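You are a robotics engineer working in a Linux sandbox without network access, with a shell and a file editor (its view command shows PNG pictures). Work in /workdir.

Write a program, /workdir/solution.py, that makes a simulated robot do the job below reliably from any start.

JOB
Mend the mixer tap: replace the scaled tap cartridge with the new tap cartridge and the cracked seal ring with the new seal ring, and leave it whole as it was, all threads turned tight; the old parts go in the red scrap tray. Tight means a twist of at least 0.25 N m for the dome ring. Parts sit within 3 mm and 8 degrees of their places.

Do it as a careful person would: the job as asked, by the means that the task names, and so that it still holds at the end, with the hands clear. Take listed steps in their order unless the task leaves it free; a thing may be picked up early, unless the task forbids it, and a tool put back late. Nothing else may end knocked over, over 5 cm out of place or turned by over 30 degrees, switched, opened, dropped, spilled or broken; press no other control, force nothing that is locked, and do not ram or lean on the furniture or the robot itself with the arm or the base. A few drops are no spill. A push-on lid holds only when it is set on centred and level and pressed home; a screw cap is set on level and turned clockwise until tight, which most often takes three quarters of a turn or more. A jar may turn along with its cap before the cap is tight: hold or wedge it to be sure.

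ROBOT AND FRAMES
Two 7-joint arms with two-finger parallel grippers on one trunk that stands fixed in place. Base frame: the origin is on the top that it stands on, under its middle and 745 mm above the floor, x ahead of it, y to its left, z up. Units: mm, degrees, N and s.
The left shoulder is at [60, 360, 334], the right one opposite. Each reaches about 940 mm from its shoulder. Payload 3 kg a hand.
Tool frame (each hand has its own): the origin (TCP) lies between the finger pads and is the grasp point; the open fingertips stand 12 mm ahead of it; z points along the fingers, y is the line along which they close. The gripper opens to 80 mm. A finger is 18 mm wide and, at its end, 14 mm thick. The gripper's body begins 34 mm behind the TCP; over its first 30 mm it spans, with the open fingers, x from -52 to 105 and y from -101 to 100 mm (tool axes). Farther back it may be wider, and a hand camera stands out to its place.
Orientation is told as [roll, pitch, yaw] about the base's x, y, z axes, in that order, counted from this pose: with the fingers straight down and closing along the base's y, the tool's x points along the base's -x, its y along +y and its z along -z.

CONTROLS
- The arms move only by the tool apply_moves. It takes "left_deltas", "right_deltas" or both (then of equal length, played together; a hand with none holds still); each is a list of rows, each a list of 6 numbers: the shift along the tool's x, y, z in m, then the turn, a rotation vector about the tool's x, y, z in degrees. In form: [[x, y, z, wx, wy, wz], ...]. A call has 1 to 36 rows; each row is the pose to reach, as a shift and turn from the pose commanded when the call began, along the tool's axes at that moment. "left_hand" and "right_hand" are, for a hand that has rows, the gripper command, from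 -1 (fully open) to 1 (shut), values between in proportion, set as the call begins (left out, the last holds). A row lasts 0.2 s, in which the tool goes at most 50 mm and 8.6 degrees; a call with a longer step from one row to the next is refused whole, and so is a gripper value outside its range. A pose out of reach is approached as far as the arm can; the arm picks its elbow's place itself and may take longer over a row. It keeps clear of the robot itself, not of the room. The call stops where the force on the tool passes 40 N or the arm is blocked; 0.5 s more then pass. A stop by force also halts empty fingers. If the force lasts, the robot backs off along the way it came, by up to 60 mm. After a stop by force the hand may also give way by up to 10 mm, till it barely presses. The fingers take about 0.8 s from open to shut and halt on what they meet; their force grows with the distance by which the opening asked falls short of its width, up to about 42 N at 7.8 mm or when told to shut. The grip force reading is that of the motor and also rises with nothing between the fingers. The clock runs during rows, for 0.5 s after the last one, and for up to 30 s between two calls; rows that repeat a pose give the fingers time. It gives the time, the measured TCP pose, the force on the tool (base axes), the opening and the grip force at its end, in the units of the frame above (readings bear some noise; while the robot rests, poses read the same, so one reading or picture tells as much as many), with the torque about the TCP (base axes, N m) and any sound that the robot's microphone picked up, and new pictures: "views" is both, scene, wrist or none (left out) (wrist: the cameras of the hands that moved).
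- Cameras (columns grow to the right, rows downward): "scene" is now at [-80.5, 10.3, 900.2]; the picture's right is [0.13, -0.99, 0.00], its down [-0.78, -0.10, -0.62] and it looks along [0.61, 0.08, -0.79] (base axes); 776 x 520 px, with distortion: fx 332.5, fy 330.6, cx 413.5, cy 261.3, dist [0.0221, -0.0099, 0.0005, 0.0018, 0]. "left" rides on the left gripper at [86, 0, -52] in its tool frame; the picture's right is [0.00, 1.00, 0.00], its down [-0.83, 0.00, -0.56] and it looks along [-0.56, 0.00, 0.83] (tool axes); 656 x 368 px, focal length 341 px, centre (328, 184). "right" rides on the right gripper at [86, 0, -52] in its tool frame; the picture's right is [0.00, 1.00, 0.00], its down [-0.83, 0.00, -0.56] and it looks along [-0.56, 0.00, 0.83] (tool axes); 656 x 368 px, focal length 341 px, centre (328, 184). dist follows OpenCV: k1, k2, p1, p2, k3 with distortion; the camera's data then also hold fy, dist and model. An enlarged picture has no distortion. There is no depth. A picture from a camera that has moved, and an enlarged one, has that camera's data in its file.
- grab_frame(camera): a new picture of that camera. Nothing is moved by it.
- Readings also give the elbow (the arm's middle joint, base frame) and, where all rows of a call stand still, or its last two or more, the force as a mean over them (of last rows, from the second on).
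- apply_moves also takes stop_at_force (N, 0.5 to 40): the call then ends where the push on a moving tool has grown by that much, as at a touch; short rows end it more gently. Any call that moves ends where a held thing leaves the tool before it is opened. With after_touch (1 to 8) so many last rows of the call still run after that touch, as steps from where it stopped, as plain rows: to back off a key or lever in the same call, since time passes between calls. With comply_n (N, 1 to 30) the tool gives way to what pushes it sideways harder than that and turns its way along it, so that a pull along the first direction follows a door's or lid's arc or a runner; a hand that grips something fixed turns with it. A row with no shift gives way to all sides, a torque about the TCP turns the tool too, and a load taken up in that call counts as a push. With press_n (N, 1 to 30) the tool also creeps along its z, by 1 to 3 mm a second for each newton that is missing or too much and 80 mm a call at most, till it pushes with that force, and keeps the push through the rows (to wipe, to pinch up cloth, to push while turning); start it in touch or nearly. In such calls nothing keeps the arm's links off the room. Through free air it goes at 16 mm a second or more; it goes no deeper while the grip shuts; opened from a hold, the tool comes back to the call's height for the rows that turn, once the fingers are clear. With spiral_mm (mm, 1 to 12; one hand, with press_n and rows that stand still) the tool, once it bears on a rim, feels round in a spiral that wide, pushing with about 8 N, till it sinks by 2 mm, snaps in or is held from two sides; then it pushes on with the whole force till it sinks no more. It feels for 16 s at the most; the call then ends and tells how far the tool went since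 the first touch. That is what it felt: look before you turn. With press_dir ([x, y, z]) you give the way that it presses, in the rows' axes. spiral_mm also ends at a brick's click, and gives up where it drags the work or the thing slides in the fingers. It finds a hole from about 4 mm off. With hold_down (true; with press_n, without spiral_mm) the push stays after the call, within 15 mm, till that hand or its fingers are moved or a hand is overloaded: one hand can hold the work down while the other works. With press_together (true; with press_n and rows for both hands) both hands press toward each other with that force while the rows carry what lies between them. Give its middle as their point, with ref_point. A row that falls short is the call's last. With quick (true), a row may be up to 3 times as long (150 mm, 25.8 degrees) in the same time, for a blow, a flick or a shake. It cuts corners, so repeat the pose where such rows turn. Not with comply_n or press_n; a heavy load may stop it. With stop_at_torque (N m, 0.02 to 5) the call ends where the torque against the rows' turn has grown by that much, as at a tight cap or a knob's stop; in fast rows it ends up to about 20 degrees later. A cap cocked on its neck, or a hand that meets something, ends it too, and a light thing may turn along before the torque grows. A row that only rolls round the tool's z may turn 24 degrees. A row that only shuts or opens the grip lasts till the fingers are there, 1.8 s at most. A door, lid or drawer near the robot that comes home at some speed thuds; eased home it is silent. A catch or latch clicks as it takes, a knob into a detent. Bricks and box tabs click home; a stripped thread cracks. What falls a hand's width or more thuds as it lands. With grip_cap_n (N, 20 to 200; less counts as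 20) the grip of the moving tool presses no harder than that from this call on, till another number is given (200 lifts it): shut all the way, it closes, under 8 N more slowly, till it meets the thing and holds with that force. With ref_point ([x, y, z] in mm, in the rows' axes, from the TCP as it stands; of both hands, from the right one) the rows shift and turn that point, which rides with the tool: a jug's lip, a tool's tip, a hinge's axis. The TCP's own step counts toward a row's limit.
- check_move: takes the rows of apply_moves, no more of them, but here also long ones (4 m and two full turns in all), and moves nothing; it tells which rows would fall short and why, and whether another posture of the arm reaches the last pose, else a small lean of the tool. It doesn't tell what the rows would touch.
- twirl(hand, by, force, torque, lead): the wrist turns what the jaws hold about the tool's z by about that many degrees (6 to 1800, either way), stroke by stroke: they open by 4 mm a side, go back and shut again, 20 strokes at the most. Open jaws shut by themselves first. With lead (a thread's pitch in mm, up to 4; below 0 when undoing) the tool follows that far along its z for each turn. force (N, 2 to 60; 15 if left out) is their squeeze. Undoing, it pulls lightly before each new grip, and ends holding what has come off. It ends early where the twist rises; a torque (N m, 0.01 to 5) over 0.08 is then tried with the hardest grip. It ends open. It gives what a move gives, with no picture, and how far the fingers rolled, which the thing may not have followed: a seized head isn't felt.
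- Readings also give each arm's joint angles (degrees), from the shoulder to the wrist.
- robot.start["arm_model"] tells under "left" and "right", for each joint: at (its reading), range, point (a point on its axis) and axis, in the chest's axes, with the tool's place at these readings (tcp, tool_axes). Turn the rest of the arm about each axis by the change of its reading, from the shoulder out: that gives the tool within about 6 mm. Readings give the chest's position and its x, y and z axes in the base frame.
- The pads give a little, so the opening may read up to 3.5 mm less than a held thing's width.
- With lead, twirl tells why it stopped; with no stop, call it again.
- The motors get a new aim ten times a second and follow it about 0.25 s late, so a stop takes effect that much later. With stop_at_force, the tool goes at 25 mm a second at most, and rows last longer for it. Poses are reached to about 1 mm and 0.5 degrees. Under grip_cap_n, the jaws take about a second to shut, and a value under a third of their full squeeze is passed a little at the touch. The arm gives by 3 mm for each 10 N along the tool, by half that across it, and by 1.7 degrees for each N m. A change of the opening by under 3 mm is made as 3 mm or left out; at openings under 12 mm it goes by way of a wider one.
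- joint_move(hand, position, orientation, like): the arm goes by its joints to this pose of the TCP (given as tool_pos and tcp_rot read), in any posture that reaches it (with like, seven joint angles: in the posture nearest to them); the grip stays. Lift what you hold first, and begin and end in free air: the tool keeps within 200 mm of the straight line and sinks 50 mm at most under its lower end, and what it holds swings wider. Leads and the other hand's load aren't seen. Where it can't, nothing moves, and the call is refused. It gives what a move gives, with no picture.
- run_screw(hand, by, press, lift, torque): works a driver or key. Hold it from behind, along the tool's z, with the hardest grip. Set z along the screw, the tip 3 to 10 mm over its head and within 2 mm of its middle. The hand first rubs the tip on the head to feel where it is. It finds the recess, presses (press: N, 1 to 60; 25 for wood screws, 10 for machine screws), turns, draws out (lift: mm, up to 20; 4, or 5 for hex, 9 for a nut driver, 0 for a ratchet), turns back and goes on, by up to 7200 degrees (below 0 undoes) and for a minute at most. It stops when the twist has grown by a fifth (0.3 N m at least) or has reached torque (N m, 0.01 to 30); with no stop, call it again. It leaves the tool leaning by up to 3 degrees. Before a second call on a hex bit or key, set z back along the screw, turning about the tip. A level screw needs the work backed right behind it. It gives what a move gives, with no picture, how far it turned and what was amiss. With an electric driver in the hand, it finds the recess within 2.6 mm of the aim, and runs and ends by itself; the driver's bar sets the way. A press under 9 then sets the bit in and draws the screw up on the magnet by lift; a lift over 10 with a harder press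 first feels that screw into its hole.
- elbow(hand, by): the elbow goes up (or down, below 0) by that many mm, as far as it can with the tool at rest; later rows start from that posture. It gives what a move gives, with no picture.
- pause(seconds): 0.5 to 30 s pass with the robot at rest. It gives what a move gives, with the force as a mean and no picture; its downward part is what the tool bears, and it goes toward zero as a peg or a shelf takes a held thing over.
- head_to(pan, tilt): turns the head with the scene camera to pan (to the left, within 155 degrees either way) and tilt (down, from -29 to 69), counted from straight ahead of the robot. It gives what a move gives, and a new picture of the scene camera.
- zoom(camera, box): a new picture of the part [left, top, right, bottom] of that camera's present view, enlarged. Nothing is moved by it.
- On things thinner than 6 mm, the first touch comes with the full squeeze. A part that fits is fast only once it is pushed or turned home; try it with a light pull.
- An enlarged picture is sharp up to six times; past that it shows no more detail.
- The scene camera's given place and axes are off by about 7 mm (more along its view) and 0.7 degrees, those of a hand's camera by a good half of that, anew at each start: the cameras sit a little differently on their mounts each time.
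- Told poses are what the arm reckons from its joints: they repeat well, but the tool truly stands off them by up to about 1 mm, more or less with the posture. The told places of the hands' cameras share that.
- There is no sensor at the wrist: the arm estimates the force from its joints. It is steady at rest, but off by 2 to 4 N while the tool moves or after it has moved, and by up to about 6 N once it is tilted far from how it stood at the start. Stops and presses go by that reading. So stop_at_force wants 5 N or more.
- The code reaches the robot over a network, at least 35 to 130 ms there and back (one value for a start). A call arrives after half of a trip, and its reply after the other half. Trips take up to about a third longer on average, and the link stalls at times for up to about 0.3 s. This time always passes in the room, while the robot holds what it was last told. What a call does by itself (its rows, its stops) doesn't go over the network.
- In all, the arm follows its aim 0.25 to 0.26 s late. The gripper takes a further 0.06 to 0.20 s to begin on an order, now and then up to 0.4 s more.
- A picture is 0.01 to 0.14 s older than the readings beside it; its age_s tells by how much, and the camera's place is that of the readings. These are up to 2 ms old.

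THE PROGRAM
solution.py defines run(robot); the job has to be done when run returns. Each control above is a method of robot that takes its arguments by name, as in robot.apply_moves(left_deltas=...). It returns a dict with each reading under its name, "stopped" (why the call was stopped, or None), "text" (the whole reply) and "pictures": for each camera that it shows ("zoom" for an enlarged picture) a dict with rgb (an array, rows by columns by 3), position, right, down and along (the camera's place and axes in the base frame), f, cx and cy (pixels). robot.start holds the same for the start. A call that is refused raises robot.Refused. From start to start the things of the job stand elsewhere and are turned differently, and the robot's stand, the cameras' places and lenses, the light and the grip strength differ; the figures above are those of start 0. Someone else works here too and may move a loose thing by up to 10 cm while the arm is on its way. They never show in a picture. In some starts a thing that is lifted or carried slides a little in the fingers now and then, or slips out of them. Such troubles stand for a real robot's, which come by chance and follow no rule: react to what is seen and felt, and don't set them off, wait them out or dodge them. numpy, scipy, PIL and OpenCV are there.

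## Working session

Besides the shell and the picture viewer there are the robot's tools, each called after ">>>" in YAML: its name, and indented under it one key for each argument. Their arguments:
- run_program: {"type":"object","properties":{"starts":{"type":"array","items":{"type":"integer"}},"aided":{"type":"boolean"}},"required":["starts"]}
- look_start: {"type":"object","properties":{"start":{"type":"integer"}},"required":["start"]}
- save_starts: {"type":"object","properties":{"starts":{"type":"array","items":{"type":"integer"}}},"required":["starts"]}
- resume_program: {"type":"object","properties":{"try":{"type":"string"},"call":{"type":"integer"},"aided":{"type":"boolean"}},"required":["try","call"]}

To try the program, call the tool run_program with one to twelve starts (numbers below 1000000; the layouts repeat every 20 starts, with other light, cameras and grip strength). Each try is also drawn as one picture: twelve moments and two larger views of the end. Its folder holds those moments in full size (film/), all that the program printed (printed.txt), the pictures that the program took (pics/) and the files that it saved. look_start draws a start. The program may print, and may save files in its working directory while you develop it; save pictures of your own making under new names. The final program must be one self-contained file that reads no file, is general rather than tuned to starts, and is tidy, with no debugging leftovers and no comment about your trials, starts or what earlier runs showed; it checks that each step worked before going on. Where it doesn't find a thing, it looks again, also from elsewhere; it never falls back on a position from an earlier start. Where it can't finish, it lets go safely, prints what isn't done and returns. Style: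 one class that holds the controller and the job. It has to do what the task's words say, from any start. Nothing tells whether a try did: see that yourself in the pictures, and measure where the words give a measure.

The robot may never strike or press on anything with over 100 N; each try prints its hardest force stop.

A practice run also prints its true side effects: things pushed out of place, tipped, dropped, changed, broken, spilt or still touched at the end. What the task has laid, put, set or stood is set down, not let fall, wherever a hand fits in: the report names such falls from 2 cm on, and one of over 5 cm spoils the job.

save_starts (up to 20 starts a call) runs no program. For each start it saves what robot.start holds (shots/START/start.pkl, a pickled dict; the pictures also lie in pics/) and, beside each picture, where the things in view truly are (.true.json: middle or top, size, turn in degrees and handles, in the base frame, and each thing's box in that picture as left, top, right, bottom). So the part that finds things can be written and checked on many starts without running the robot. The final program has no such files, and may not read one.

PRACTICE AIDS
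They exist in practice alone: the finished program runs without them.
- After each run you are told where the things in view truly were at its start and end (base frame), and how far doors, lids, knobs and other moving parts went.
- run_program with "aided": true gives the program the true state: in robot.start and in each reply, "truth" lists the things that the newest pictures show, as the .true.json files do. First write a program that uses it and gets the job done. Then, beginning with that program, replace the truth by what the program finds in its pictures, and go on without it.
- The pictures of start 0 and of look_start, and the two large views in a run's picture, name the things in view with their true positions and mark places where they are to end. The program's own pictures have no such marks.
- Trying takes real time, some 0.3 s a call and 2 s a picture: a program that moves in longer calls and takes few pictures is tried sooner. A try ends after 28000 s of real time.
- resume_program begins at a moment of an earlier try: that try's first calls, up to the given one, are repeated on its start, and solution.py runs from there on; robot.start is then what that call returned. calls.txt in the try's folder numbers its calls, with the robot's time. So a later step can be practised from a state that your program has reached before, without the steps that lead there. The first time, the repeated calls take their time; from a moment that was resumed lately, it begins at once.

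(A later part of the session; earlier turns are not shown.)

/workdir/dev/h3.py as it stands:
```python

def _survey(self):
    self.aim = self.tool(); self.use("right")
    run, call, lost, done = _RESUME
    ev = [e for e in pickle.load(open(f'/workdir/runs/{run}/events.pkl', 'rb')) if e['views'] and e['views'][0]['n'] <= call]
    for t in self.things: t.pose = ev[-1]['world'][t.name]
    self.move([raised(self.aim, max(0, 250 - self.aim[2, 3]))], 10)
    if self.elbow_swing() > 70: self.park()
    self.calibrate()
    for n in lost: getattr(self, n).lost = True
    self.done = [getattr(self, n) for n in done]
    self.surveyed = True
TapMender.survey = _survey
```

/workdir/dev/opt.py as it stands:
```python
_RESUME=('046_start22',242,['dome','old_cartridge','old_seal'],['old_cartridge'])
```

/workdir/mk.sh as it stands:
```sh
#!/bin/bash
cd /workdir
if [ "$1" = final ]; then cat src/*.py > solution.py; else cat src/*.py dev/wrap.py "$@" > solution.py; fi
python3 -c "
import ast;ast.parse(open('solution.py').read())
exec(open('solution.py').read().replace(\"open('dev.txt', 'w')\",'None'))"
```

```bash
cd /workdir; grep -v '^    ' runs/053_start22/dev.txt | cut -c1-220 | head -60; cat runs/053_start22/printed.txt; ./mk.sh dev/h3.py dev/opt.py
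```

```text
  calibrate [1.2s] p [432.2, 20.2, 0.0] yaw 45.1 tilt 0.0 | err [1.1, -0.6, 0.0] true yaw 45.0 tilt 0 like 0.64 mount [4.6, 0.4, 5.7]
# recover dome ring (call 20 t433.4)
  spot [2.7s] dome ring: None like 
  spot [9.1s] dome ring: None like 
  spot [8.7s] dome ring: None like 
  spot [8.4s] dome ring: p [993.0, 150.8, 25.8] yaw -3.3 tilt 90.4 | err [802.3, 176.8, 8.7] true yaw -163.0 tilt 158 like [0.0, 0.0, 0.4, 0.57]
  calibrate [1.3s] p [432.2, 20.2, 0.0] yaw 45.1 tilt 0.0 | err [1.1, -0.6, 0.0] true yaw 45.0 tilt 0 like 0.67 mount [-1.3, -1.4, 3.2]
  spot [2.8s] dome ring: p [924.1, 252.4, 23.4] yaw 18.6 tilt 89.7 | err [737.9, 279.1, 6.5] true yaw -163.0 tilt 158 like [0.51, 0.07]
  spot [4.3s] dome ring: p [986.8, 129.6, 21.9] yaw -40.9 tilt 94.4 | err [789.0, 158.5, 4.0] true yaw -163.0 tilt 158 like [0.43, 0.48]
  spot [2.5s] dome ring: p [914.0, 237.8, 24.1] yaw 19.1 tilt 89.6 | err [728.0, 264.5, 7.1] true yaw -163.0 tilt 158 like [0.58, 0.1]
  spot [9.4s] dome ring: p [435.4, 18.1, 49.5] yaw 0.2 tilt 179.2 | err [245.2, 56.2, 20.5] true yaw -163.0 tilt 158 like [0.47, 0.36, 0.48, 0.28]
  refit_tap [0.1s] p [432.4, 20.6, 0.0] yaw 45.3 tilt 0.0 | err [1.3, -0.1, 0.0] true yaw 45.0 tilt 0 like 0.45
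  spot [4.6s] dome ring: p [290.9, -5.4, 37.7] yaw -0.3 tilt 90.0 | err [100.8, 20.6, 20.7] true yaw -163.0 tilt 158 like [0.39, 0.0]
  spot [3.5s] dome ring: None like 
  !! recover: the dome ring is not to be seen
# free_hand (call 96 t604.7)
# recover dome ring (call 97 t610.0)
  spot [10.0s] dome ring: None like 
  spot [9.1s] dome ring: p [993.2, 151.1, 24.9] yaw -3.3 tilt 90.3 | err [802.5, 177.1, 7.8] true yaw -163.0 tilt 158 like [0.56, 0.35, 0.0, 0.0]
  spot [2.3s] dome ring: p [927.1, 256.8, 26.0] yaw 18.3 tilt 89.6 | err [740.9, 283.4, 9.0] true yaw -163.0 tilt 158 like [0.57, 0.05]
  spot [3.5s] dome ring: p [1007.6, 161.4, 24.0] yaw -45.0 tilt 88.8 | err [809.1, 190.9, 7.3] true yaw -163.0 tilt 158 like [0.59, 0.37]
  spot [2.5s] dome ring: p [897.0, 211.3, 27.8] yaw -44.8 tilt 91.5 | err [698.6, 240.8, 10.4] true yaw -163.0 tilt 158 like [0.2, 0.51]
  spot [10.2s] dome ring: p [431.1, 23.1, 49.4] yaw 0.6 tilt 178.4 | err [240.9, 60.9, 20.4] true yaw -163.0 tilt 158 like [0.48, 0.38, 0.54, 0.47]
  refit_tap [0.1s] p [432.2, 20.6, 0.0] yaw 44.6 tilt 0.0 | err [1.0, -0.4, 0.0] true yaw 45.0 tilt 0 like 0.43
  spot [4.8s] dome ring: p [292.2, -4.6, 37.8] yaw -0.7 tilt 90.0 | err [102.0, 21.4, 20.8] true yaw -163.0 tilt 158 like [0.38, 0.0]
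  spot [4.1s] dome ring: p [431.5, 21.0, 85.3] yaw 44.7 tilt 0.0 | err [241.5, 59.0, 80.3] true yaw -163.0 tilt 158 like [0.48, 0.0]
  refit_tap [0.1s] p [432.3, 20.7, 0.0] yaw 45.1 tilt 0.0 | err [1.2, -0.1, -0.0] true yaw 45.0 tilt 0 like 0.49
  spot [4.1s] dome ring: p [548.1, 95.4, 39.1] yaw 45.3 tilt 86.0 | err [366.6, 124.9, 22.9] true yaw -163.0 tilt 158 like [0.06, 0.72]
  !! recover: the dome ring is not to be seen
# free_hand (call 148 t737.5)
# recover dome ring (call 149 t742.6)
  spot [9.9s] dome ring: None like 
  spot [8.6s] dome ring: p [994.4, 150.4, 25.3] yaw -3.3 tilt 90.3 | err [803.7, 176.4, 8.2] true yaw -163.0 tilt 158 like [0.0, 0.0, 0.3, 0.56]
  spot [2.7s] dome ring: p [926.5, 254.2, 23.7] yaw 18.4 tilt 89.7 | err [740.3, 280.8, 6.7] true yaw -163.0 tilt 158 like [0.59, 0.03]
  spot [4.2s] dome ring: p [985.7, 132.5, 23.2] yaw -32.6 tilt 91.3 | err [789.3, 160.4, 5.9] true yaw -163.0 tilt 158 like [0.06, 0.58]
  spot [2.9s] dome ring: p [917.6, 240.4, 23.6] yaw 19.0 tilt 89.6 | err [731.5, 267.1, 6.7] true yaw -163.0 tilt 158 like [0.58, 0.02]
  spot [9.3s] dome ring: p [-66.1, -18.7, 22.2] yaw 0.8 tilt 92.0 | err [-256.0, 7.3, 4.8] true yaw -163.0 tilt 158 like [0.0, 0.0, 0.42, 0.27]
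  !! recover: the arm fell short
# free_hand (call 190 t849.0)
# recover dome ring (call 191 t850.0)
  !! recover: the arm fell short
# free_hand (call 192 t850.8)
# recover dome ring (call 193 t851.7)
  !! recover: the arm fell short
# free_hand (call 194 t852.5)
# recover dome ring (call 195 t853.2)
  !! recover: the arm fell short
# free_hand (call 196 t854.0)
Trouble in finding the dome ring: the dome ring is not to be seen
Trouble in finding the dome ring: the dome ring is not to be seen
Trouble in finding the dome ring: the arm fell short
Trouble in finding the dome ring: the arm fell short
Trouble in finding the dome ring: the arm fell short
Trouble in finding the dome ring: the arm fell short
Trouble in taking the hand clear: the arm fell short
Not done: scrapping the old seal ring, fitting the new cartridge, fitting the new seal ring, fitting the dome ring, fitting the lever, checking the scrap tray
```

>>> resume_program:
  try: "046_start22"
  call: 242
  aided: true

```text
start 22: the program ran to its end; ended at 781 s after 221 calls; force stops 0; side effects: none; picture: runs/054_start22/film.png
truly, at the start (base frame, mm): tap cartridge middle [508.0, 147.0, 46.0], turned 19.0 degrees; seal ring middle [541.0, 202.0, 23.0], turned 45.0 degrees; dome ring middle [431.0, 21.0, 98.0], turned 45.0 degrees; tap lever middle [454.0, -2.0, 131.0], turned 45.0 degrees; red scrap tray top [603.0, 90.0, 16.0], turned 45.0 degrees; scrap tray middle [603.0, 90.0, 25.0], turned 45.0 degrees; mixer tap leaflet middle [248.0, 187.0, 133.0], turned 43.0 degrees; tap body middle [450.0, 2.0, 54.0], turned 45.0 degrees; mixer tap board middle [442.0, 11.0, 11.0], turned 45.0 degrees
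truly, at the end (base frame, mm): tap cartridge middle [433.0, 20.0, 98.0], turned 45.0 degrees; seal ring middle [433.0, 21.0, 99.0], turned 13.0 degrees; dome ring middle [190.0, -38.0, 17.0], turned -163.0 degrees; tap lever middle [341.0, -123.0, 28.0], turned 15.0 degrees; scaled tap cartridge middle [583.0, 69.0, 50.0], turned 62.0 degrees; cracked seal ring middle [631.0, 116.0, 19.0], turned 151.0 degrees; red scrap tray top [603.0, 90.0, 16.0], turned 45.0 degrees; blue pyjama top middle [350.0, 582.0, 39.0], its own corners (two of the hem, then the upper outer ends) [[538.0, 566.0, 2.0], [334.0, 769.0, 2.0], [316.0, 647.0, 47.0], [410.0, 546.0, 47.0]], the middle of its top edge [420.0, 654.0, 47.0], 43% lying open
Trouble in fitting the dome ring: there is no room for the hand at the dome ring
Trouble in fitting the dome ring: there is no room for the hand at the dome ring
Trouble in fitting the dome ring: there is no room for the hand at the dome ring
Trouble in fitting the dome ring: there is no room for the hand at the dome ring
Trouble in fitting the dome ring: there is no room for the hand at the dome ring
Trouble in fitting the dome ring: there is no room for the hand at the dome ring
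Not done: fitting the dome ring, fitting the lever, checking the scrap tray
```

```bash
cd /workdir; grep -v '^    ' runs/054_start22/dev.txt | cut -c1-200 | head -90
```

```text
  calibrate [1.4s] p [432.4, 20.4, 0.0] yaw 45.2 tilt 0.0 | err [1.3, -0.4, -0.0] true yaw 45.0 tilt 0 like 0.64 mount [4.8, 0.2, 5.7]
# recover dome ring (call 20 t433.8)
  spot [3.0s] dome ring: p [183.7, -35.3, 22.9] yaw -2.3 tilt 158.4 | err [-3.1, -0.4, -5.3] true yaw -163.0 tilt 158 like [0.0, 0.62]
  spot [0.1s] dome ring: p [187.1, -35.1, 28.1] yaw -2.8 tilt 158.3 | err [0.2, -0.2, -0.0] true yaw -163.0 tilt 158 like [0.62, 0.61]
# recover old cartridge (call 28 t449.2)
  spot [5.0s] old cartridge: p [582.1, 69.2, 16.1] yaw 61.8 tilt 0.0 | err [0.4, -0.5, 0.1] true yaw 62.0 tilt 0 like [0.52, 0.6] tint -0.15
# recover old seal ring (call 32 t455.0)
  spot [0.6s] old seal ring: p [582.7, 69.1, 48.0] yaw 61.6 tilt 0.0 | err [0.7, -0.9, -0.0] true yaw 62.0 tilt 0 like [0.66, 0.55] tint -0.10
# scrap old seal ring (call 36 t463.9)
  spot [0.1s] scrap tray: p [604.1, 89.3, 12.2] yaw 45.1 tilt 0.0 | err [1.1, -0.7, -0.3] true yaw 45.0 tilt 0 like [0.86, 0.81]
  spot [0.1s] old seal ring: p [582.7, 69.3, 47.7] yaw 61.6 tilt 0.0 | err [0.7, -0.7, -0.3] true yaw 62.0 tilt 0 like [0.53, 0.51] tint -0.09
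# pick_up old seal ring (call 44 t473.4)
  choose [0.1s] [582.7, 69.3, 55.7, 136.6, 0.0, 0.0]
  confirm [0.0s] old seal ring p [582.8, 69.3, 47.7] yaw 61.6 tilt 0.0 | err [0.8, -0.7, -0.3] true yaw 62.0 tilt 0 like 0.55
# put_down scrap tray (call 51 t487.1)
  choose [0.2s] [631.7, 117.0, 29.7, 225.1, 0.0, 0.0]
  confirm [0.0s] scrap tray p [604.3, 89.5, 12.2] yaw 45.1 tilt 0.0 | err [1.3, -0.5, -0.3] true yaw 45.0 tilt 0 like 0.73
  spot [0.1s] old seal ring: p [631.6, 116.3, 16.1] yaw 150.3 tilt 0.0 | err [0.6, 0.3, 0.1] true yaw 151.0 tilt 0 like [0.56, 0.68] tint -0.10
# refit new cartridge (call 61 t505.0)
# fit_cartridge (call 61 t505.0)
  refit_tap [0.1s] p [432.3, 20.4, 0.0] yaw 45.1 tilt 0.0 | err [1.2, -0.5, -0.0] true yaw 45.0 tilt 0 like 0.51
  spot [3.9s] new cartridge: p [448.0, 149.3, 12.4] yaw 12.3 tilt 0.0 | err [1.3, -0.2, 0.4] true yaw 12.0 tilt 0 like [0.78, 0.8, 0.66] tint 0.08
  spot [1.1s] new cartridge: p [447.9, 149.5, 12.1] yaw 12.5 tilt 0.0 | err [1.2, 0.0, 0.1] true yaw 12.0 tilt 0 like [0.72, 0.81, 0.8] tint 0.06
# pick_up new cartridge (call 77 t531.6)
  choose [0.0s] [447.9, 149.5, 75.6, 102.5, 0.0, 0.0]
  confirm [0.0s] new cartridge p [447.9, 149.5, 12.1] yaw 12.5 tilt 0.0 | err [1.2, 0.1, 0.1] true yaw 12.0 tilt 0 like 0.69
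# insert (call 85 t546.4)
  check_grip [0.3s] new cartridge: True diff [-0.2, 0.0, -0.0] rot [-0.2, -0.2, -0.2] like 0.71 p [432.1, 20.3, 106.0] yaw 45.2 tilt 0.4 | err [0.3, 0.1, -0.0] true yaw 45.0 tilt 1
  refit_tap [0.1s] p [432.3, 20.6, 0.0] yaw 45.3 tilt 0.0 | err [1.3, -0.1, -0.0] true yaw 45.0 tilt 0 like 0.53
  spot [0.1s] new cartridge: p [432.6, 20.8, 64.0] yaw 44.8 tilt 0.0 | err [0.6, -0.3, -0.0] true yaw 45.0 tilt 0 like [0.69, 0.69] tint -0.04
# refit new seal ring (call 95 t560.5)
# fit_seal (call 95 t560.5)
  refit_tap [0.1s] p [432.3, 20.5, 0.0] yaw 45.2 tilt 0.0 | err [1.3, -0.3, -0.0] true yaw 45.0 tilt 0 like 0.53
  spot [0.1s] new cartridge: p [432.6, 20.6, 64.3] yaw 45.0 tilt 0.0 | err [0.7, -0.5, 0.3] true yaw 45.0 tilt 0 like [0.71, 0.69] tint -0.03
  spot [0.1s] new seal ring: p [541.6, 201.0, 20.8] yaw -0.1 tilt 0.0 | err [0.6, -0.0, 0.8] true yaw 45.0 tilt 0 like [0.72, 0.75] tint 0.10
# pick_up new seal ring (call 103 t570.3)
  choose [0.0s] [534.5, 188.8, 35.3, 149.9, 0.0, 0.0]
  confirm [0.0s] new seal ring p [541.6, 200.7, 20.8] yaw -0.1 tilt 0.0 | err [0.6, -0.3, 0.8] true yaw 45.0 tilt 0 like 0.66
# put_down (call 110 t581.3)
  choose [0.0s] [448.1, 154.8, 26.4, 120.0, 0.0, 0.0]
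  spot [0.1s] new seal ring: p [461.5, 162.8, 12.3] yaw -30.1 tilt 0.0 | err [0.5, -0.2, 0.3] true yaw 9.0 tilt 0 like [0.8, 0.79] tint 0.11
# pick_up new seal ring (call 119 t597.5)
  choose [0.1s] [461.5, 162.8, 24.0, 134.9, 0.0, 0.0]
  confirm [0.0s] new seal ring p [461.7, 162.7, 12.3] yaw -30.1 tilt 0.0 | err [0.7, -0.3, 0.3] true yaw 9.0 tilt 0 like 0.77
  check_grip [0.1s] new seal ring: True diff [0.7, -0.1, 0.1] rot [-0.0, -0.1, 0.0] like 0.11 p [433.7, 19.9, 144.5] yaw -29.4 tilt 0.1 | err [0.7, -1.1, 0.5] true yaw 12.0 tilt 0
# insert (call 130 t615.8)
  check_grip [0.1s] new seal ring: True diff [-0.2, -0.0, -0.0] rot [-0.0, -0.1, -0.0] like 0.45 p [432.5, 20.8, 120.6] yaw -29.8 tilt 0.3 | err [0.5, -0.2, 0.6] true yaw 13.0 tilt 0
  refit_tap [0.1s] p [432.3, 20.6, 0.0] yaw 45.2 tilt 0.0 | err [1.2, -0.2, -0.0] true yaw 45.0 tilt 0 like 0.48
  spot [0.1s] new seal ring: p [433.2, 20.6, 96.2] yaw -29.9 tilt 0.0 | err [0.2, -0.4, 0.2] true yaw 13.0 tilt 0 like [0.6, 0.6] tint 0.10
# refit dome ring (call 141 t628.1)
# fit_dome (call 141 t628.1)
  refit_tap [0.1s] p [432.3, 20.6, 0.0] yaw 45.2 tilt 0.0 | err [1.3, -0.2, -0.0] true yaw 45.0 tilt 0 like 0.49
  spot [0.1s] new seal ring: p [433.2, 20.6, 96.1] yaw -29.9 tilt 0.0 | err [0.2, -0.4, 0.1] true yaw 13.0 tilt 0 like [0.6, 0.59] tint 0.10
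  spot [0.1s] dome ring: p [187.2, -35.3, 28.2] yaw -2.9 tilt 158.5 | err [0.3, -0.4, 0.0] true yaw -163.0 tilt 158 like [0.58, 0.59]
# pick_up dome ring (call 149 t637.4)
  !! choose: there is no room for the hand at the dome ring
  !! pick_up: there is no room for the hand at the dome ring
  !! fit_dome: there is no room for the hand at the dome ring
  !! refit: there is no room for the hand at the dome ring
# free_hand (call 149 t637.4)
# refit dome ring (call 150 t638.7)
# fit_dome (call 150 t638.7)
  refit_tap [0.1s] p [432.2, 20.6, 0.0] yaw 45.1 tilt 0.0 | err [1.1, -0.3, -0.0] true yaw 45.0 tilt 0 like 0.49
  spot [0.1s] new seal ring: p [433.2, 20.5, 96.3] yaw -30.0 tilt 0.0 | err [0.2, -0.5, 0.3] true yaw 13.0 tilt 0 like [0.57, 0.58] tint 0.10
  calibrate [1.3s] p [432.2, 20.6, 0.0] yaw 45.1 tilt 0.0 | err [1.1, -0.3, -0.0] true yaw 45.0 tilt 0 like 0.66 mount [-1.1, -1.6, 3.2]
  spot [0.0s] dome ring: p [186.6, -35.6, 29.1] yaw -2.5 tilt 158.4 | err [-0.2, -0.7, 0.9] true yaw -163.0 tilt 158 like [0.74, 0.57]
# pick_up dome ring (call 175 t679.5)
  !! choose: there is no room for the hand at the dome ring
  !! pick_up: there is no room for the hand at the dome ring
  !! fit_dome: there is no room for the hand at the dome ring
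  !! refit: there is no room for the hand at the dome ring
# free_hand (call 175 t679.5)
# make_room dome ring (call 176 t680.9)
# refit dome ring (call 176 t680.9)
# fit_dome (call 176 t680.9)
  refit_tap [0.1s] p [432.2, 20.4, 0.0] yaw 45.1 tilt 0.0 | err [1.1, -0.5, -0.0] true yaw 45.0 tilt 0 like 0.46
  spot [0.1s] new seal ring: p [433.1, 20.4, 95.8] yaw -30.0 tilt 0.0 | err [0.1, -0.6, -0.2] true yaw 13.0 tilt 0 like [0.56, 0.6] tint 0.10
  spot [0.1s] dome ring: p [187.2, -35.5, 28.0] yaw -2.8 tilt 158.6 | err [0.3, -0.6, -0.1] true yaw -163.0 tilt 158 like [0.58, 0.58]
# pick_up dome ring (call 185 t699.7)
  !! choose: there is no room for the hand at the dome ring
  !! pick_up: there is no room for the hand at the dome ring
  !! fit_dome: there is no room for the hand at the dome ring
  !! refit: there is no room for the hand at the dome ring
# free_hand (call 185 t699.7)
# refit dome ring (call 188 t708.0)
# fit_dome (call 188 t708.0)
  refit_tap [0.1s] p [432.2, 20.5, 0.0] yaw 45.1 tilt 0.0 | err [1.1, -0.4, -0.0] true yaw 45.0 tilt 0 like 0.48
  spot [0.1s] new seal ring: p [433.1, 20.4, 96.1] yaw -30.1 tilt 0.0 | err [0.1, -0.6, 0.1] true yaw 13.0 tilt 0 like [0.56, 0.61] tint 0.10
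  spot [0.1s] dome ring: p [186.7, -35.8, 28.2] yaw -2.6 tilt 158.7 | err [-0.2, -0.8, -0.0] true yaw -163.0 tilt 158 like [0.65, 0.53]
# pick_up dome ring (call 197 t729.6)
```

View /workdir/runs/054_start22/film.png

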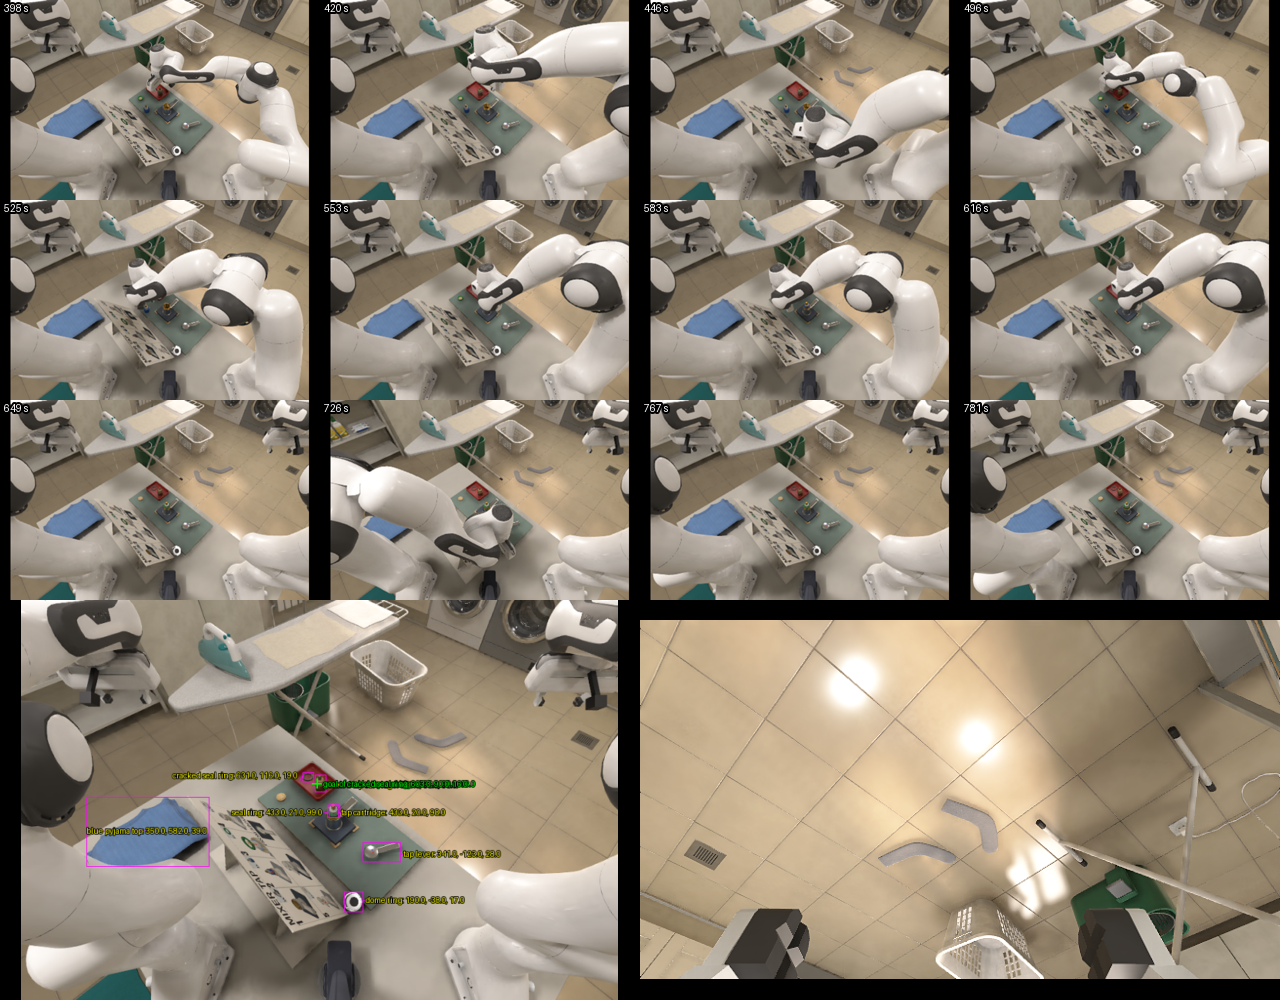

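```bash
cd /workdir; ./mk.sh
```

```text
(no output)
```

>>> run_program:
  starts: [26,27,28,29,30,31,32,33,34,35,36,37]

```text
start 26: the program ran to its end; ended at 522 s after 328 calls; force stops 0; side effects: none; picture: runs/055_start26/film.png
truly, at the start (base frame, mm): tap cartridge middle [382.0, 113.0, 46.0], turned -174.0 degrees; seal ring middle [541.0, 202.0, 23.0], turned 45.0 degrees; dome ring middle [431.0, 21.0, 98.0], turned 45.0 degrees; tap lever middle [454.0, -2.0, 131.0], turned 45.0 degrees; red scrap tray top [603.0, 90.0, 16.0], turned 45.0 degrees; mixer tap leaflet middle [232.0, 204.0, 133.0], turned 39.0 degrees; scrap tray middle [603.0, 90.0, 25.0], turned 45.0 degrees; tap body middle [450.0, 2.0, 54.0], turned 45.0 degrees; mixer tap board middle [442.0, 11.0, 11.0], turned 45.0 degrees; blue pyjama top middle [350.0, 582.0, 39.0], its own corners (two of the hem, then the upper outer ends) [[538.0, 566.0, 2.0], [334.0, 769.0, 2.0], [316.0, 647.0, 47.0], [410.0, 546.0, 47.0]], the middle of its top edge [420.0, 654.0, 47.0], 43% lying open
truly, at the end (base frame, mm): tap cartridge middle [433.0, 20.0, 98.0], turned 45.0 degrees; seal ring middle [432.0, 21.0, 99.0], turned 30.0 degrees; dome ring middle [431.0, 21.0, 98.0], turned 155.0 degrees; tap lever middle [454.0, -2.0, 131.0], turned 45.0 degrees; scaled tap cartridge middle [577.0, 61.0, 50.0], turned 46.0 degrees; cracked seal ring middle [630.0, 117.0, 19.0], turned 151.0 degrees; red scrap tray top [603.0, 90.0, 16.0], turned 45.0 degrees; blue pyjama top middle [350.0, 582.0, 39.0], its own corners (two of the hem, then the upper outer ends) [[538.0, 566.0, 2.0], [334.0, 769.0, 2.0], [316.0, 647.0, 47.0], [410.0, 546.0, 47.0]], the middle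 of its top edge [420.0, 654.0, 47.0], 43% lying open
The tap is mended.

start 27: the program ran to its end; ended at 588 s after 362 calls; force stops 1, the hardest at 40 N; side effects: none; picture: runs/055_start27/film.png
truly, at the start (base frame, mm): tap cartridge middle [590.0, 318.0, 18.0], turned -42.0 degrees; seal ring middle [541.0, 202.0, 23.0], turned 45.0 degrees; dome ring middle [431.0, 21.0, 98.0], turned 45.0 degrees; tap lever middle [454.0, -2.0, 131.0], turned 45.0 degrees; red scrap tray top [593.0, 69.0, 16.0], turned -134.0 degrees; mixer tap leaflet middle [240.0, 217.0, 133.0], turned 53.0 degrees; tap body middle [450.0, 2.0, 54.0], turned 45.0 degrees; scrap tray middle [593.0, 69.0, 25.0], turned -134.0 degrees; mixer tap board middle [442.0, 11.0, 11.0], turned 45.0 degrees; blue pyjama top middle [350.0, 582.0, 39.0], its own corners (two of the hem, then the upper outer ends) [[538.0, 566.0, 2.0], [334.0, 769.0, 2.0], [316.0, 647.0, 47.0], [410.0, 546.0, 47.0]], the middle of its top edge [420.0, 654.0, 47.0], 43% lying open
truly, at the end (base frame, mm): tap cartridge middle [433.0, 21.0, 98.0], turned 45.0 degrees; seal ring middle [432.0, 22.0, 99.0], turned 45.0 degrees; dome ring middle [432.0, 22.0, 98.0], turned -133.0 degrees; tap lever middle [454.0, -1.0, 131.0], turned 44.0 degrees; scaled tap cartridge middle [568.0, 41.0, 50.0], turned 45.0 degrees; cracked seal ring middle [620.0, 98.0, 19.0], turned 136.0 degrees; red scrap tray top [593.0, 70.0, 16.0], turned -134.0 degrees; blue pyjama top middle [350.0, 582.0, 39.0], its own corners (two of the hem, then the upper outer ends) [[538.0, 566.0, 2.0], [334.0, 769.0, 2.0], [316.0, 647.0, 47.0], [410.0, 546.0, 47.0]], the middle of its top edge [420.0, 654.0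, 47.0], 43% lying open
The tap is mended.

start 28: the program ran to its end; ended at 508 s after 323 calls; force stops 0; side effects: none; picture: runs/055_start28/film.png
truly, at the start (base frame, mm): tap cartridge middle [454.0, 134.0, 46.0], turned -77.0 degrees; seal ring middle [541.0, 202.0, 23.0], turned 45.0 degrees; dome ring middle [431.0, 21.0, 98.0], turned 45.0 degrees; tap lever middle [454.0, -2.0, 131.0], turned 45.0 degrees; red scrap tray top [580.0, 51.0, 16.0], turned 142.0 degrees; mixer tap leaflet middle [216.0, 206.0, 133.0], turned 31.0 degrees; tap body middle [450.0, 2.0, 54.0], turned 45.0 degrees; scrap tray middle [580.0, 51.0, 25.0], turned 142.0 degrees; mixer tap board middle [442.0, 11.0, 11.0], turned 45.0 degrees; blue pyjama top middle [350.0, 582.0, 39.0], its own corners (two of the hem, then the upper outer ends) [[538.0, 566.0, 2.0], [334.0, 769.0, 2.0], [316.0, 647.0, 47.0], [410.0, 546.0, 47.0]], the middle of its top edge [420.0, 654.0, 47.0], 43% lying open
truly, at the end (base frame, mm): tap cartridge middle [433.0, 20.0, 98.0], turned 46.0 degrees; seal ring middle [433.0, 21.0, 99.0], turned 59.0 degrees; dome ring middle [431.0, 21.0, 98.0], turned -178.0 degrees; tap lever middle [454.0, -2.0, 131.0], turned 45.0 degrees; scaled tap cartridge middle [551.0, 73.0, 50.0], turned 37.0 degrees; cracked seal ring middle [611.0, 26.0, 19.0], turned 22.0 degrees; red scrap tray top [581.0, 52.0, 16.0], turned 142.0 degrees; blue pyjama top middle [350.0, 582.0, 39.0], its own corners (two of the hem, then the upper outer ends) [[538.0, 566.0, 2.0], [334.0, 769.0, 2.0], [316.0, 647.0, 47.0], [410.0, 546.0, 47.0]], the middle of its top edge [420.0, 654.0, 47.0], 43% lying open
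The tap is mended.

start 29: the program ran to its end; ended at 570 s after 331 calls; force stops 0; side effects: none; picture: runs/055_start29/film.png
truly, at the start (base frame, mm): tap cartridge middle [428.0, 219.0, 46.0], turned 117.0 degrees; seal ring middle [506.0, 237.0, 23.0], turned 45.0 degrees; dome ring middle [396.0, 57.0, 98.0], turned 45.0 degrees; tap lever middle [419.0, 34.0, 131.0], turned 45.0 degrees; red scrap tray top [568.0, 125.0, 16.0], turned 45.0 degrees; tap body middle [415.0, 38.0, 54.0], turned 45.0 degrees; mixer tap leaflet middle [199.0, 217.0, 133.0], turned 44.0 degrees; scrap tray middle [568.0, 125.0, 25.0], turned 45.0 degrees; mixer tap board middle [407.0, 46.0, 11.0], turned 45.0 degrees
truly, at the end (base frame, mm): tap cartridge middle [398.0, 55.0, 98.0], turned 46.0 degrees; seal ring middle [397.0, 57.0, 99.0], turned 15.0 degrees; dome ring middle [397.0, 56.0, 98.0], turned 147.0 degrees; tap lever middle [420.0, 33.0, 131.0], turned 45.0 degrees; scaled tap cartridge middle [542.0, 97.0, 50.0], turned 46.0 degrees; cracked seal ring middle [595.0, 153.0, 19.0], turned 136.0 degrees; red scrap tray top [568.0, 126.0, 16.0], turned 45.0 degrees; blue pyjama top middle [315.0, 618.0, 39.0], its own corners (two of the hem, then the upper outer ends) [[503.0, 601.0, 2.0], [298.0, 804.0, 2.0], [281.0, 682.0, 47.0], [375.0, 582.0, 47.0]], the middle of its top edge [385.0, 689.0, 47.0], 43% lying open
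The tap is mended.

start 30: the program ran to its end; ended at 567 s after 348 calls; force stops 0; side effects: none; picture: runs/055_start30/film.png
truly, at the start (base frame, mm): tap cartridge middle [529.0, 267.0, 46.0], turned -34.0 degrees; seal ring middle [541.0, 202.0, 23.0], turned 45.0 degrees; dome ring middle [431.0, 21.0, 98.0], turned 45.0 degrees; tap lever middle [454.0, -2.0, 131.0], turned 45.0 degrees; red scrap tray top [585.0, 115.0, 16.0], turned -125.0 degrees; scrap tray middle [585.0, 115.0, 25.0], turned -125.0 degrees; tap body middle [450.0, 2.0, 54.0], turned 45.0 degrees; mixer tap leaflet middle [222.0, 208.0, 133.0], turned 38.0 degrees
truly, at the end (base frame, mm): tap cartridge middle [434.0, 21.0, 98.0], turned 44.0 degrees; seal ring middle [433.0, 22.0, 99.0], turned 47.0 degrees; dome ring middle [432.0, 22.0, 98.0], turned -173.0 degrees; tap lever middle [455.0, -1.0, 131.0], turned 44.0 degrees; scaled tap cartridge middle [565.0, 82.0, 50.0], turned 40.0 degrees; cracked seal ring middle [609.0, 148.0, 19.0], turned 145.0 degrees; red scrap tray top [586.0, 115.0, 16.0], turned -125.0 degrees; blue pyjama top middle [350.0, 582.0, 39.0], its own corners (two of the hem, then the upper outer ends) [[538.0, 566.0, 2.0], [334.0, 769.0, 2.0], [316.0, 647.0, 47.0], [410.0, 546.0, 47.0]], the middle of its top edge [420.0, 654.0, 47.0], 43% lying open
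Trouble in fitting the new seal ring: the new seal ring doesn't sit right in the fingers
The tap is mended.

start 31: the program ran to its end; ended at 732 s after 423 calls; force stops 0; side effects: none; picture: runs/055_start31/film.png
truly, at the start (base frame, mm): tap cartridge middle [638.0, 252.0, 16.0], turned 136.0 degrees; seal ring middle [541.0, 202.0, 23.0], turned 45.0 degrees; dome ring middle [431.0, 21.0, 98.0], turned 45.0 degrees; tap lever middle [454.0, -2.0, 131.0], turned 45.0 degrees; red scrap tray top [603.0, 90.0, 16.0], turned 45.0 degrees; mixer tap leaflet middle [227.0, 181.0, 133.0], turned 45.0 degrees; tap body middle [450.0, 2.0, 54.0], turned 45.0 degrees; mixer tap board middle [442.0, 11.0, 11.0], turned 45.0 degrees; scrap tray middle [603.0, 90.0, 25.0], turned 45.0 degrees
truly, at the end (base frame, mm): tap cartridge middle [432.0, 20.0, 98.0], turned 45.0 degrees; seal ring middle [432.0, 21.0, 99.0], turned 44.0 degrees; dome ring middle [431.0, 21.0, 98.0], turned 151.0 degrees; tap lever middle [454.0, -2.0, 131.0], turned 44.0 degrees; scaled tap cartridge middle [577.0, 61.0, 50.0], turned 46.0 degrees; cracked seal ring middle [630.0, 117.0, 19.0], turned 151.0 degrees; red scrap tray top [603.0, 90.0, 16.0], turned 45.0 degrees; blue pyjama top middle [350.0, 582.0, 39.0], its own corners (two of the hem, then the upper outer ends) [[538.0, 566.0, 2.0], [334.0, 769.0, 2.0], [316.0, 647.0, 47.0], [410.0, 546.0, 47.0]], the middle of its top edge [420.0, 654.0, 47.0], 43% lying open
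Trouble in fitting the dome ring: the dome ring slipped out of the fingers
Trouble in fitting the lever: the lever slipped out of the fingers
The tap is mended.

start 32: the program ran to its end; ended at 670 s after 396 calls; force stops 0; side effects: none; picture: runs/055_start32/film.png
truly, at the start (base frame, mm): tap cartridge middle [692.0, 278.0, 17.0], turned -45.0 degrees; seal ring middle [612.0, 202.0, 23.0], turned 45.0 degrees; dome ring middle [502.0, 21.0, 98.0], turned 45.0 degrees; tap lever middle [525.0, -2.0, 131.0], turned 45.0 degrees; red scrap tray top [674.0, 90.0, 16.0], turned 45.0 degrees; tap body middle [521.0, 2.0, 54.0], turned 45.0 degrees; mixer tap board middle [513.0, 11.0, 11.0], turned 45.0 degrees; scrap tray middle [674.0, 90.0, 25.0], turned 45.0 degrees; mixer tap leaflet middle [263.0, 130.0, 133.0], turned 51.0 degrees; blue pyjama top middle [421.0, 582.0, 39.0], its own corners (two of the hem, then the upper outer ends) [[609.0, 566.0, 2.0], [404.0, 769.0, 2.0], [387.0, 647.0, 47.0], [481.0, 546.0, 47.0]], the middle of its top edge [491.0, 654.0, 47.0], 43% lying open
truly, at the end (base frame, mm): tap cartridge middle [503.0, 21.0, 98.0], turned 45.0 degrees; seal ring middle [502.0, 22.0, 99.0], turned 29.0 degrees; dome ring middle [502.0, 22.0, 98.0], turned 172.0 degrees; tap lever middle [525.0, -2.0, 131.0], turned 44.0 degrees; scaled tap cartridge middle [648.0, 62.0, 50.0], turned 45.0 degrees; cracked seal ring middle [702.0, 118.0, 19.0], turned 151.0 degrees; red scrap tray top [674.0, 90.0, 16.0], turned 45.0 degrees; blue pyjama top middle [421.0, 582.0, 39.0], its own corners (two of the hem, then the upper outer ends) [[609.0, 566.0, 2.0], [404.0, 769.0, 2.0], [387.0, 647.0, 47.0],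 [481.0, 546.0, 47.0]], the middle of its top edge [491.0, 654.0, 47.0], 43% lying open
Trouble in fitting the dome ring: the dome ring slipped out of the fingers
The tap is mended.

start 33: the program ran to its end; ended at 236 s after 141 calls; force stops 0; side effects: mixer old seal is still touched; picture: runs/055_start33/film.png
truly, at the start (base frame, mm): tap cartridge middle [422.0, 104.0, 46.0], turned -122.0 degrees; seal ring middle [506.0, 166.0, 23.0], turned 45.0 degrees; dome ring middle [396.0, -14.0, 98.0], turned 45.0 degrees; tap lever middle [419.0, -37.0, 131.0], turned 45.0 degrees; red scrap tray top [557.0, 55.0, 16.0], turned -154.0 degrees; scrap tray middle [557.0, 55.0, 25.0], turned -154.0 degrees; mixer tap leaflet middle [217.0, 170.0, 133.0], turned 45.0 degrees; tap body middle [415.0, -33.0, 54.0], turned 45.0 degrees; mixer tap board middle [407.0, -25.0, 11.0], turned 45.0 degrees
truly, at the end (base frame, mm): tap cartridge middle [422.0, 104.0, 46.0], turned -122.0 degrees; seal ring middle [506.0, 166.0, 23.0], turned 45.0 degrees; dome ring middle [255.0, -42.0, 24.0], turned 105.0 degrees; tap lever middle [383.0, -201.0, 28.0], turned 0.0 degrees; scaled tap cartridge middle [524.0, 37.0, 50.0], turned 41.0 degrees; cracked seal ring middle [592.0, 71.0, 118.0], turned 103.0 degrees; red scrap tray top [557.0, 55.0, 16.0], turned -154.0 degrees; scrap tray middle [557.0, 55.0, 25.0], turned -154.0 degrees; tap body middle [415.0, -33.0, 54.0], turned 45.0 degrees; mixer tap board middle [407.0, -25.0, 11.0], turned 45.0 degrees; mixer tap leaflet middle [217.0, 170.0, 133.0], turned 45.0 degrees; blue pyjama top middle [315.0, 547.0, 39.0], its own corners (two of the hem, then the upper outer ends) [[503.0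, 531.0, 2.0], [298.0, 734.0, 2.0], [281.0, 611.0, 47.0], [375.0, 511.0, 47.0]], the middle of its top edge [385.0, 619.0, 47.0], 43% lying open
Trouble in scrapping the old seal ring: the scrap tray has moved
^^
  File "solution.py", line 1375, in set_aside
    self.put_aside()
    ~~~~~~~~~~~~~~^^
  File "solution.py", line 1084, in put_aside
    self.put_down(places, 25, range(0, 360, 15))
    ~~~~~~~~~~~~~^^^^^^^^^^^^^^^^^^^^^^^^^^^^^^^
  File "solution.py", line 1453, in f
    try: out = inner(self, *a, **k)
               ~~~~~^^^^^^^^^^^^^^^
  File "solution.py", line 1061, in put_down
    tool, _ = self.choose(options, thing, max(point[2] for _, point in places), room,
                                          ~~~^^^^^^^^^^^^^^^^^^^^^^^^^^^^^^^^^
ValueError: max() iterable argument is empty

start 34: the program ran to its end; ended at 540 s after 335 calls; force stops 0; side effects: none; picture: runs/055_start34/film.png
truly, at the start (base frame, mm): tap cartridge middle [472.0, 255.0, 46.0], turned 122.0 degrees; seal ring middle [541.0, 272.0, 23.0], turned 45.0 degrees; dome ring middle [431.0, 92.0, 98.0], turned 45.0 degrees; tap lever middle [454.0, 69.0, 131.0], turned 45.0 degrees; red scrap tray top [603.0, 161.0, 16.0], turned 45.0 degrees; mixer tap leaflet middle [259.0, 243.0, 133.0], turned 44.0 degrees; scrap tray middle [603.0, 161.0, 25.0], turned 45.0 degrees; tap body middle [450.0, 73.0, 54.0], turned 45.0 degrees; mixer tap board middle [442.0, 81.0, 11.0], turned 45.0 degrees; blue pyjama top middle [350.0, 653.0, 39.0], its own corners (two of the hem, then the upper outer ends) [[538.0, 637.0, 2.0], [334.0, 840.0, 2.0], [316.0, 718.0, 47.0], [410.0, 617.0, 47.0]], the middle of its top edge [420.0, 725.0, 47.0], 43% lying open
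truly, at the end (base frame, mm): tap cartridge middle [434.0, 91.0, 98.0], turned 45.0 degrees; seal ring middle [433.0, 92.0, 99.0], turned -4.0 degrees; dome ring middle [432.0, 92.0, 98.0], turned 177.0 degrees; tap lever middle [455.0, 69.0, 131.0], turned 45.0 degrees; scaled tap cartridge middle [577.0, 131.0, 50.0], turned 45.0 degrees; cracked seal ring middle [631.0, 187.0, 19.0], turned 135.0 degrees; red scrap tray top [603.0, 160.0, 16.0], turned 45.0 degrees; blue pyjama top middle [350.0, 653.0, 39.0], its own corners (two of the hem, then the upper outer ends) [[538.0, 637.0, 2.0], [334.0, 840.0, 2.0], [316.0, 718.0, 47.0], [410.0, 617.0, 47.0]], the middle of its top edge [420.0, 725.0, 47.0], 43% lying open
Trouble in fitting the new seal ring: the new seal ring has moved
The tap is mended.

start 35: the program ran to its end; ended at 574 s after 343 calls; force stops 1, the hardest at 40 N; side effects: none; picture: runs/055_start35/film.png
truly, at the start (base frame, mm): tap cartridge middle [594.0, 139.0, 46.0], turned -47.0 degrees; seal ring middle [612.0, 202.0, 23.0], turned 45.0 degrees; dome ring middle [502.0, 21.0, 98.0], turned 45.0 degrees; tap lever middle [525.0, -2.0, 131.0], turned 45.0 degrees; red scrap tray top [674.0, 90.0, 16.0], turned 45.0 degrees; tap body middle [521.0, 2.0, 54.0], turned 45.0 degrees; mixer tap leaflet middle [276.0, 165.0, 133.0], turned 37.0 degrees; mixer tap board middle [513.0, 11.0, 11.0], turned 45.0 degrees; scrap tray middle [674.0, 90.0, 25.0], turned 45.0 degrees; blue pyjama top middle [421.0, 582.0, 39.0], its own corners (two of the hem, then the upper outer ends) [[609.0, 566.0, 2.0], [404.0, 769.0, 2.0], [387.0, 647.0, 47.0], [481.0, 546.0, 47.0]], the middle of its top edge [491.0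, 654.0, 47.0], 43% lying open
truly, at the end (base frame, mm): tap cartridge middle [503.0, 19.0, 98.0], turned 45.0 degrees; seal ring middle [502.0, 20.0, 99.0], turned 28.0 degrees; dome ring middle [502.0, 20.0, 98.0], turned 167.0 degrees; tap lever middle [525.0, -3.0, 131.0], turned 44.0 degrees; scaled tap cartridge middle [648.0, 60.0, 50.0], turned 44.0 degrees; cracked seal ring middle [702.0, 115.0, 19.0], turned 152.0 degrees; red scrap tray top [674.0, 90.0, 16.0], turned 45.0 degrees; blue pyjama top middle [421.0, 582.0, 39.0], its own corners (two of the hem, then the upper outer ends) [[609.0, 566.0, 2.0], [404.0, 769.0, 2.0], [387.0, 647.0, 47.0], [481.0, 546.0, 47.0]], the middle of its top edge [491.0, 654.0, 47.0], 43% lying open
The tap is mended.

start 36: the program ran to its end; ended at 666 s after 406 calls; force stops 0; side effects: none; picture: runs/055_start36/film.png
truly, at the start (base frame, mm): tap cartridge middle [434.0, 101.0, 46.0], turned -142.0 degrees; seal ring middle [612.0, 202.0, 23.0], turned 45.0 degrees; dome ring middle [502.0, 21.0, 98.0], turned 45.0 degrees; tap lever middle [525.0, -2.0, 131.0], turned 45.0 degrees; red scrap tray top [674.0, 90.0, 16.0], turned 45.0 degrees; mixer tap leaflet middle [287.0, 156.0, 133.0], turned 43.0 degrees; tap body middle [521.0, 2.0, 54.0], turned 45.0 degrees; blue pyjama top middle [421.0, 582.0, 39.0], its own corners (two of the hem, then the upper outer ends) [[609.0, 566.0, 2.0], [404.0, 769.0, 2.0], [387.0, 647.0, 47.0], [481.0, 546.0, 47.0]], the middle of its top edge [491.0, 654.0, 47.0], 43% lying open; mixer tap board middle [513.0, 11.0, 11.0], turned 45.0 degrees; scrap tray middle [674.0, 90.0, 25.0], turned 45.0 degrees
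truly, at the end (base frame, mm): tap cartridge middle [503.0, 20.0, 98.0], turned 45.0 degrees; seal ring middle [502.0, 21.0, 99.0], turned 38.0 degrees; dome ring middle [502.0, 21.0, 98.0], turned 164.0 degrees; tap lever middle [525.0, -2.0, 131.0], turned 45.0 degrees; scaled tap cartridge middle [649.0, 61.0, 50.0], turned 45.0 degrees; cracked seal ring middle [704.0, 116.0, 19.0], turned 168.0 degrees; red scrap tray top [676.0, 88.0, 16.0], turned 44.0 degrees; blue pyjama top middle [421.0, 582.0, 39.0], its own corners (two of the hem, then the upper outer ends) [[609.0, 566.0, 2.0], [404.0, 769.0, 2.0], [387.0, 647.0, 47.0], [481.0, 546.0, 47.0]], the middle of its top edge [491.0, 654.0, 47.0], 43% lying open
Trouble in scrapping the old seal ring: the old seal ring has moved
Trouble in scrapping the old seal ring: the scrap tray has moved
Trouble in scrapping the old seal ring: the scrap tray has moved
The tap is mended.

start 37: the program ran to its end; ended at 574 s after 345 calls; force stops 1, the hardest at 40 N; side effects: none; picture: runs/055_start37/film.png
truly, at the start (base frame, mm): tap cartridge middle [429.0, 159.0, 46.0], turned -75.0 degrees; seal ring middle [541.0, 202.0, 23.0], turned 45.0 degrees; dome ring middle [431.0, 21.0, 98.0], turned 45.0 degrees; tap lever middle [454.0, -2.0, 131.0], turned 45.0 degrees; red scrap tray top [561.0, 68.0, 16.0], turned -48.0 degrees; tap body middle [450.0, 2.0, 54.0], turned 45.0 degrees; mixer tap board middle [442.0, 11.0, 11.0], turned 45.0 degrees; scrap tray middle [561.0, 68.0, 25.0], turned -48.0 degrees; mixer tap leaflet middle [258.0, 199.0, 133.0], turned 41.0 degrees
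truly, at the end (base frame, mm): tap cartridge middle [433.0, 20.0, 98.0], turned 45.0 degrees; seal ring middle [432.0, 20.0, 99.0], turned 45.0 degrees; dome ring middle [432.0, 21.0, 98.0], turned -179.0 degrees; tap lever middle [455.0, -2.0, 131.0], turned 45.0 degrees; scaled tap cartridge middle [537.0, 97.0, 50.0], turned 42.0 degrees; cracked seal ring middle [589.0, 40.0, 19.0], turned 12.0 degrees; red scrap tray top [562.0, 68.0, 16.0], turned -48.0 degrees; blue pyjama top middle [350.0, 582.0, 39.0], its own corners (two of the hem, then the upper outer ends) [[538.0, 566.0, 2.0], [334.0, 769.0, 2.0], [316.0, 647.0, 47.0], [410.0, 546.0, 47.0]], the middle of its top edge [420.0, 654.0, 47.0], 43% lying open
Trouble in fitting the new seal ring: the new seal ring doesn't sit right in the fingers
The tap is mended.
```

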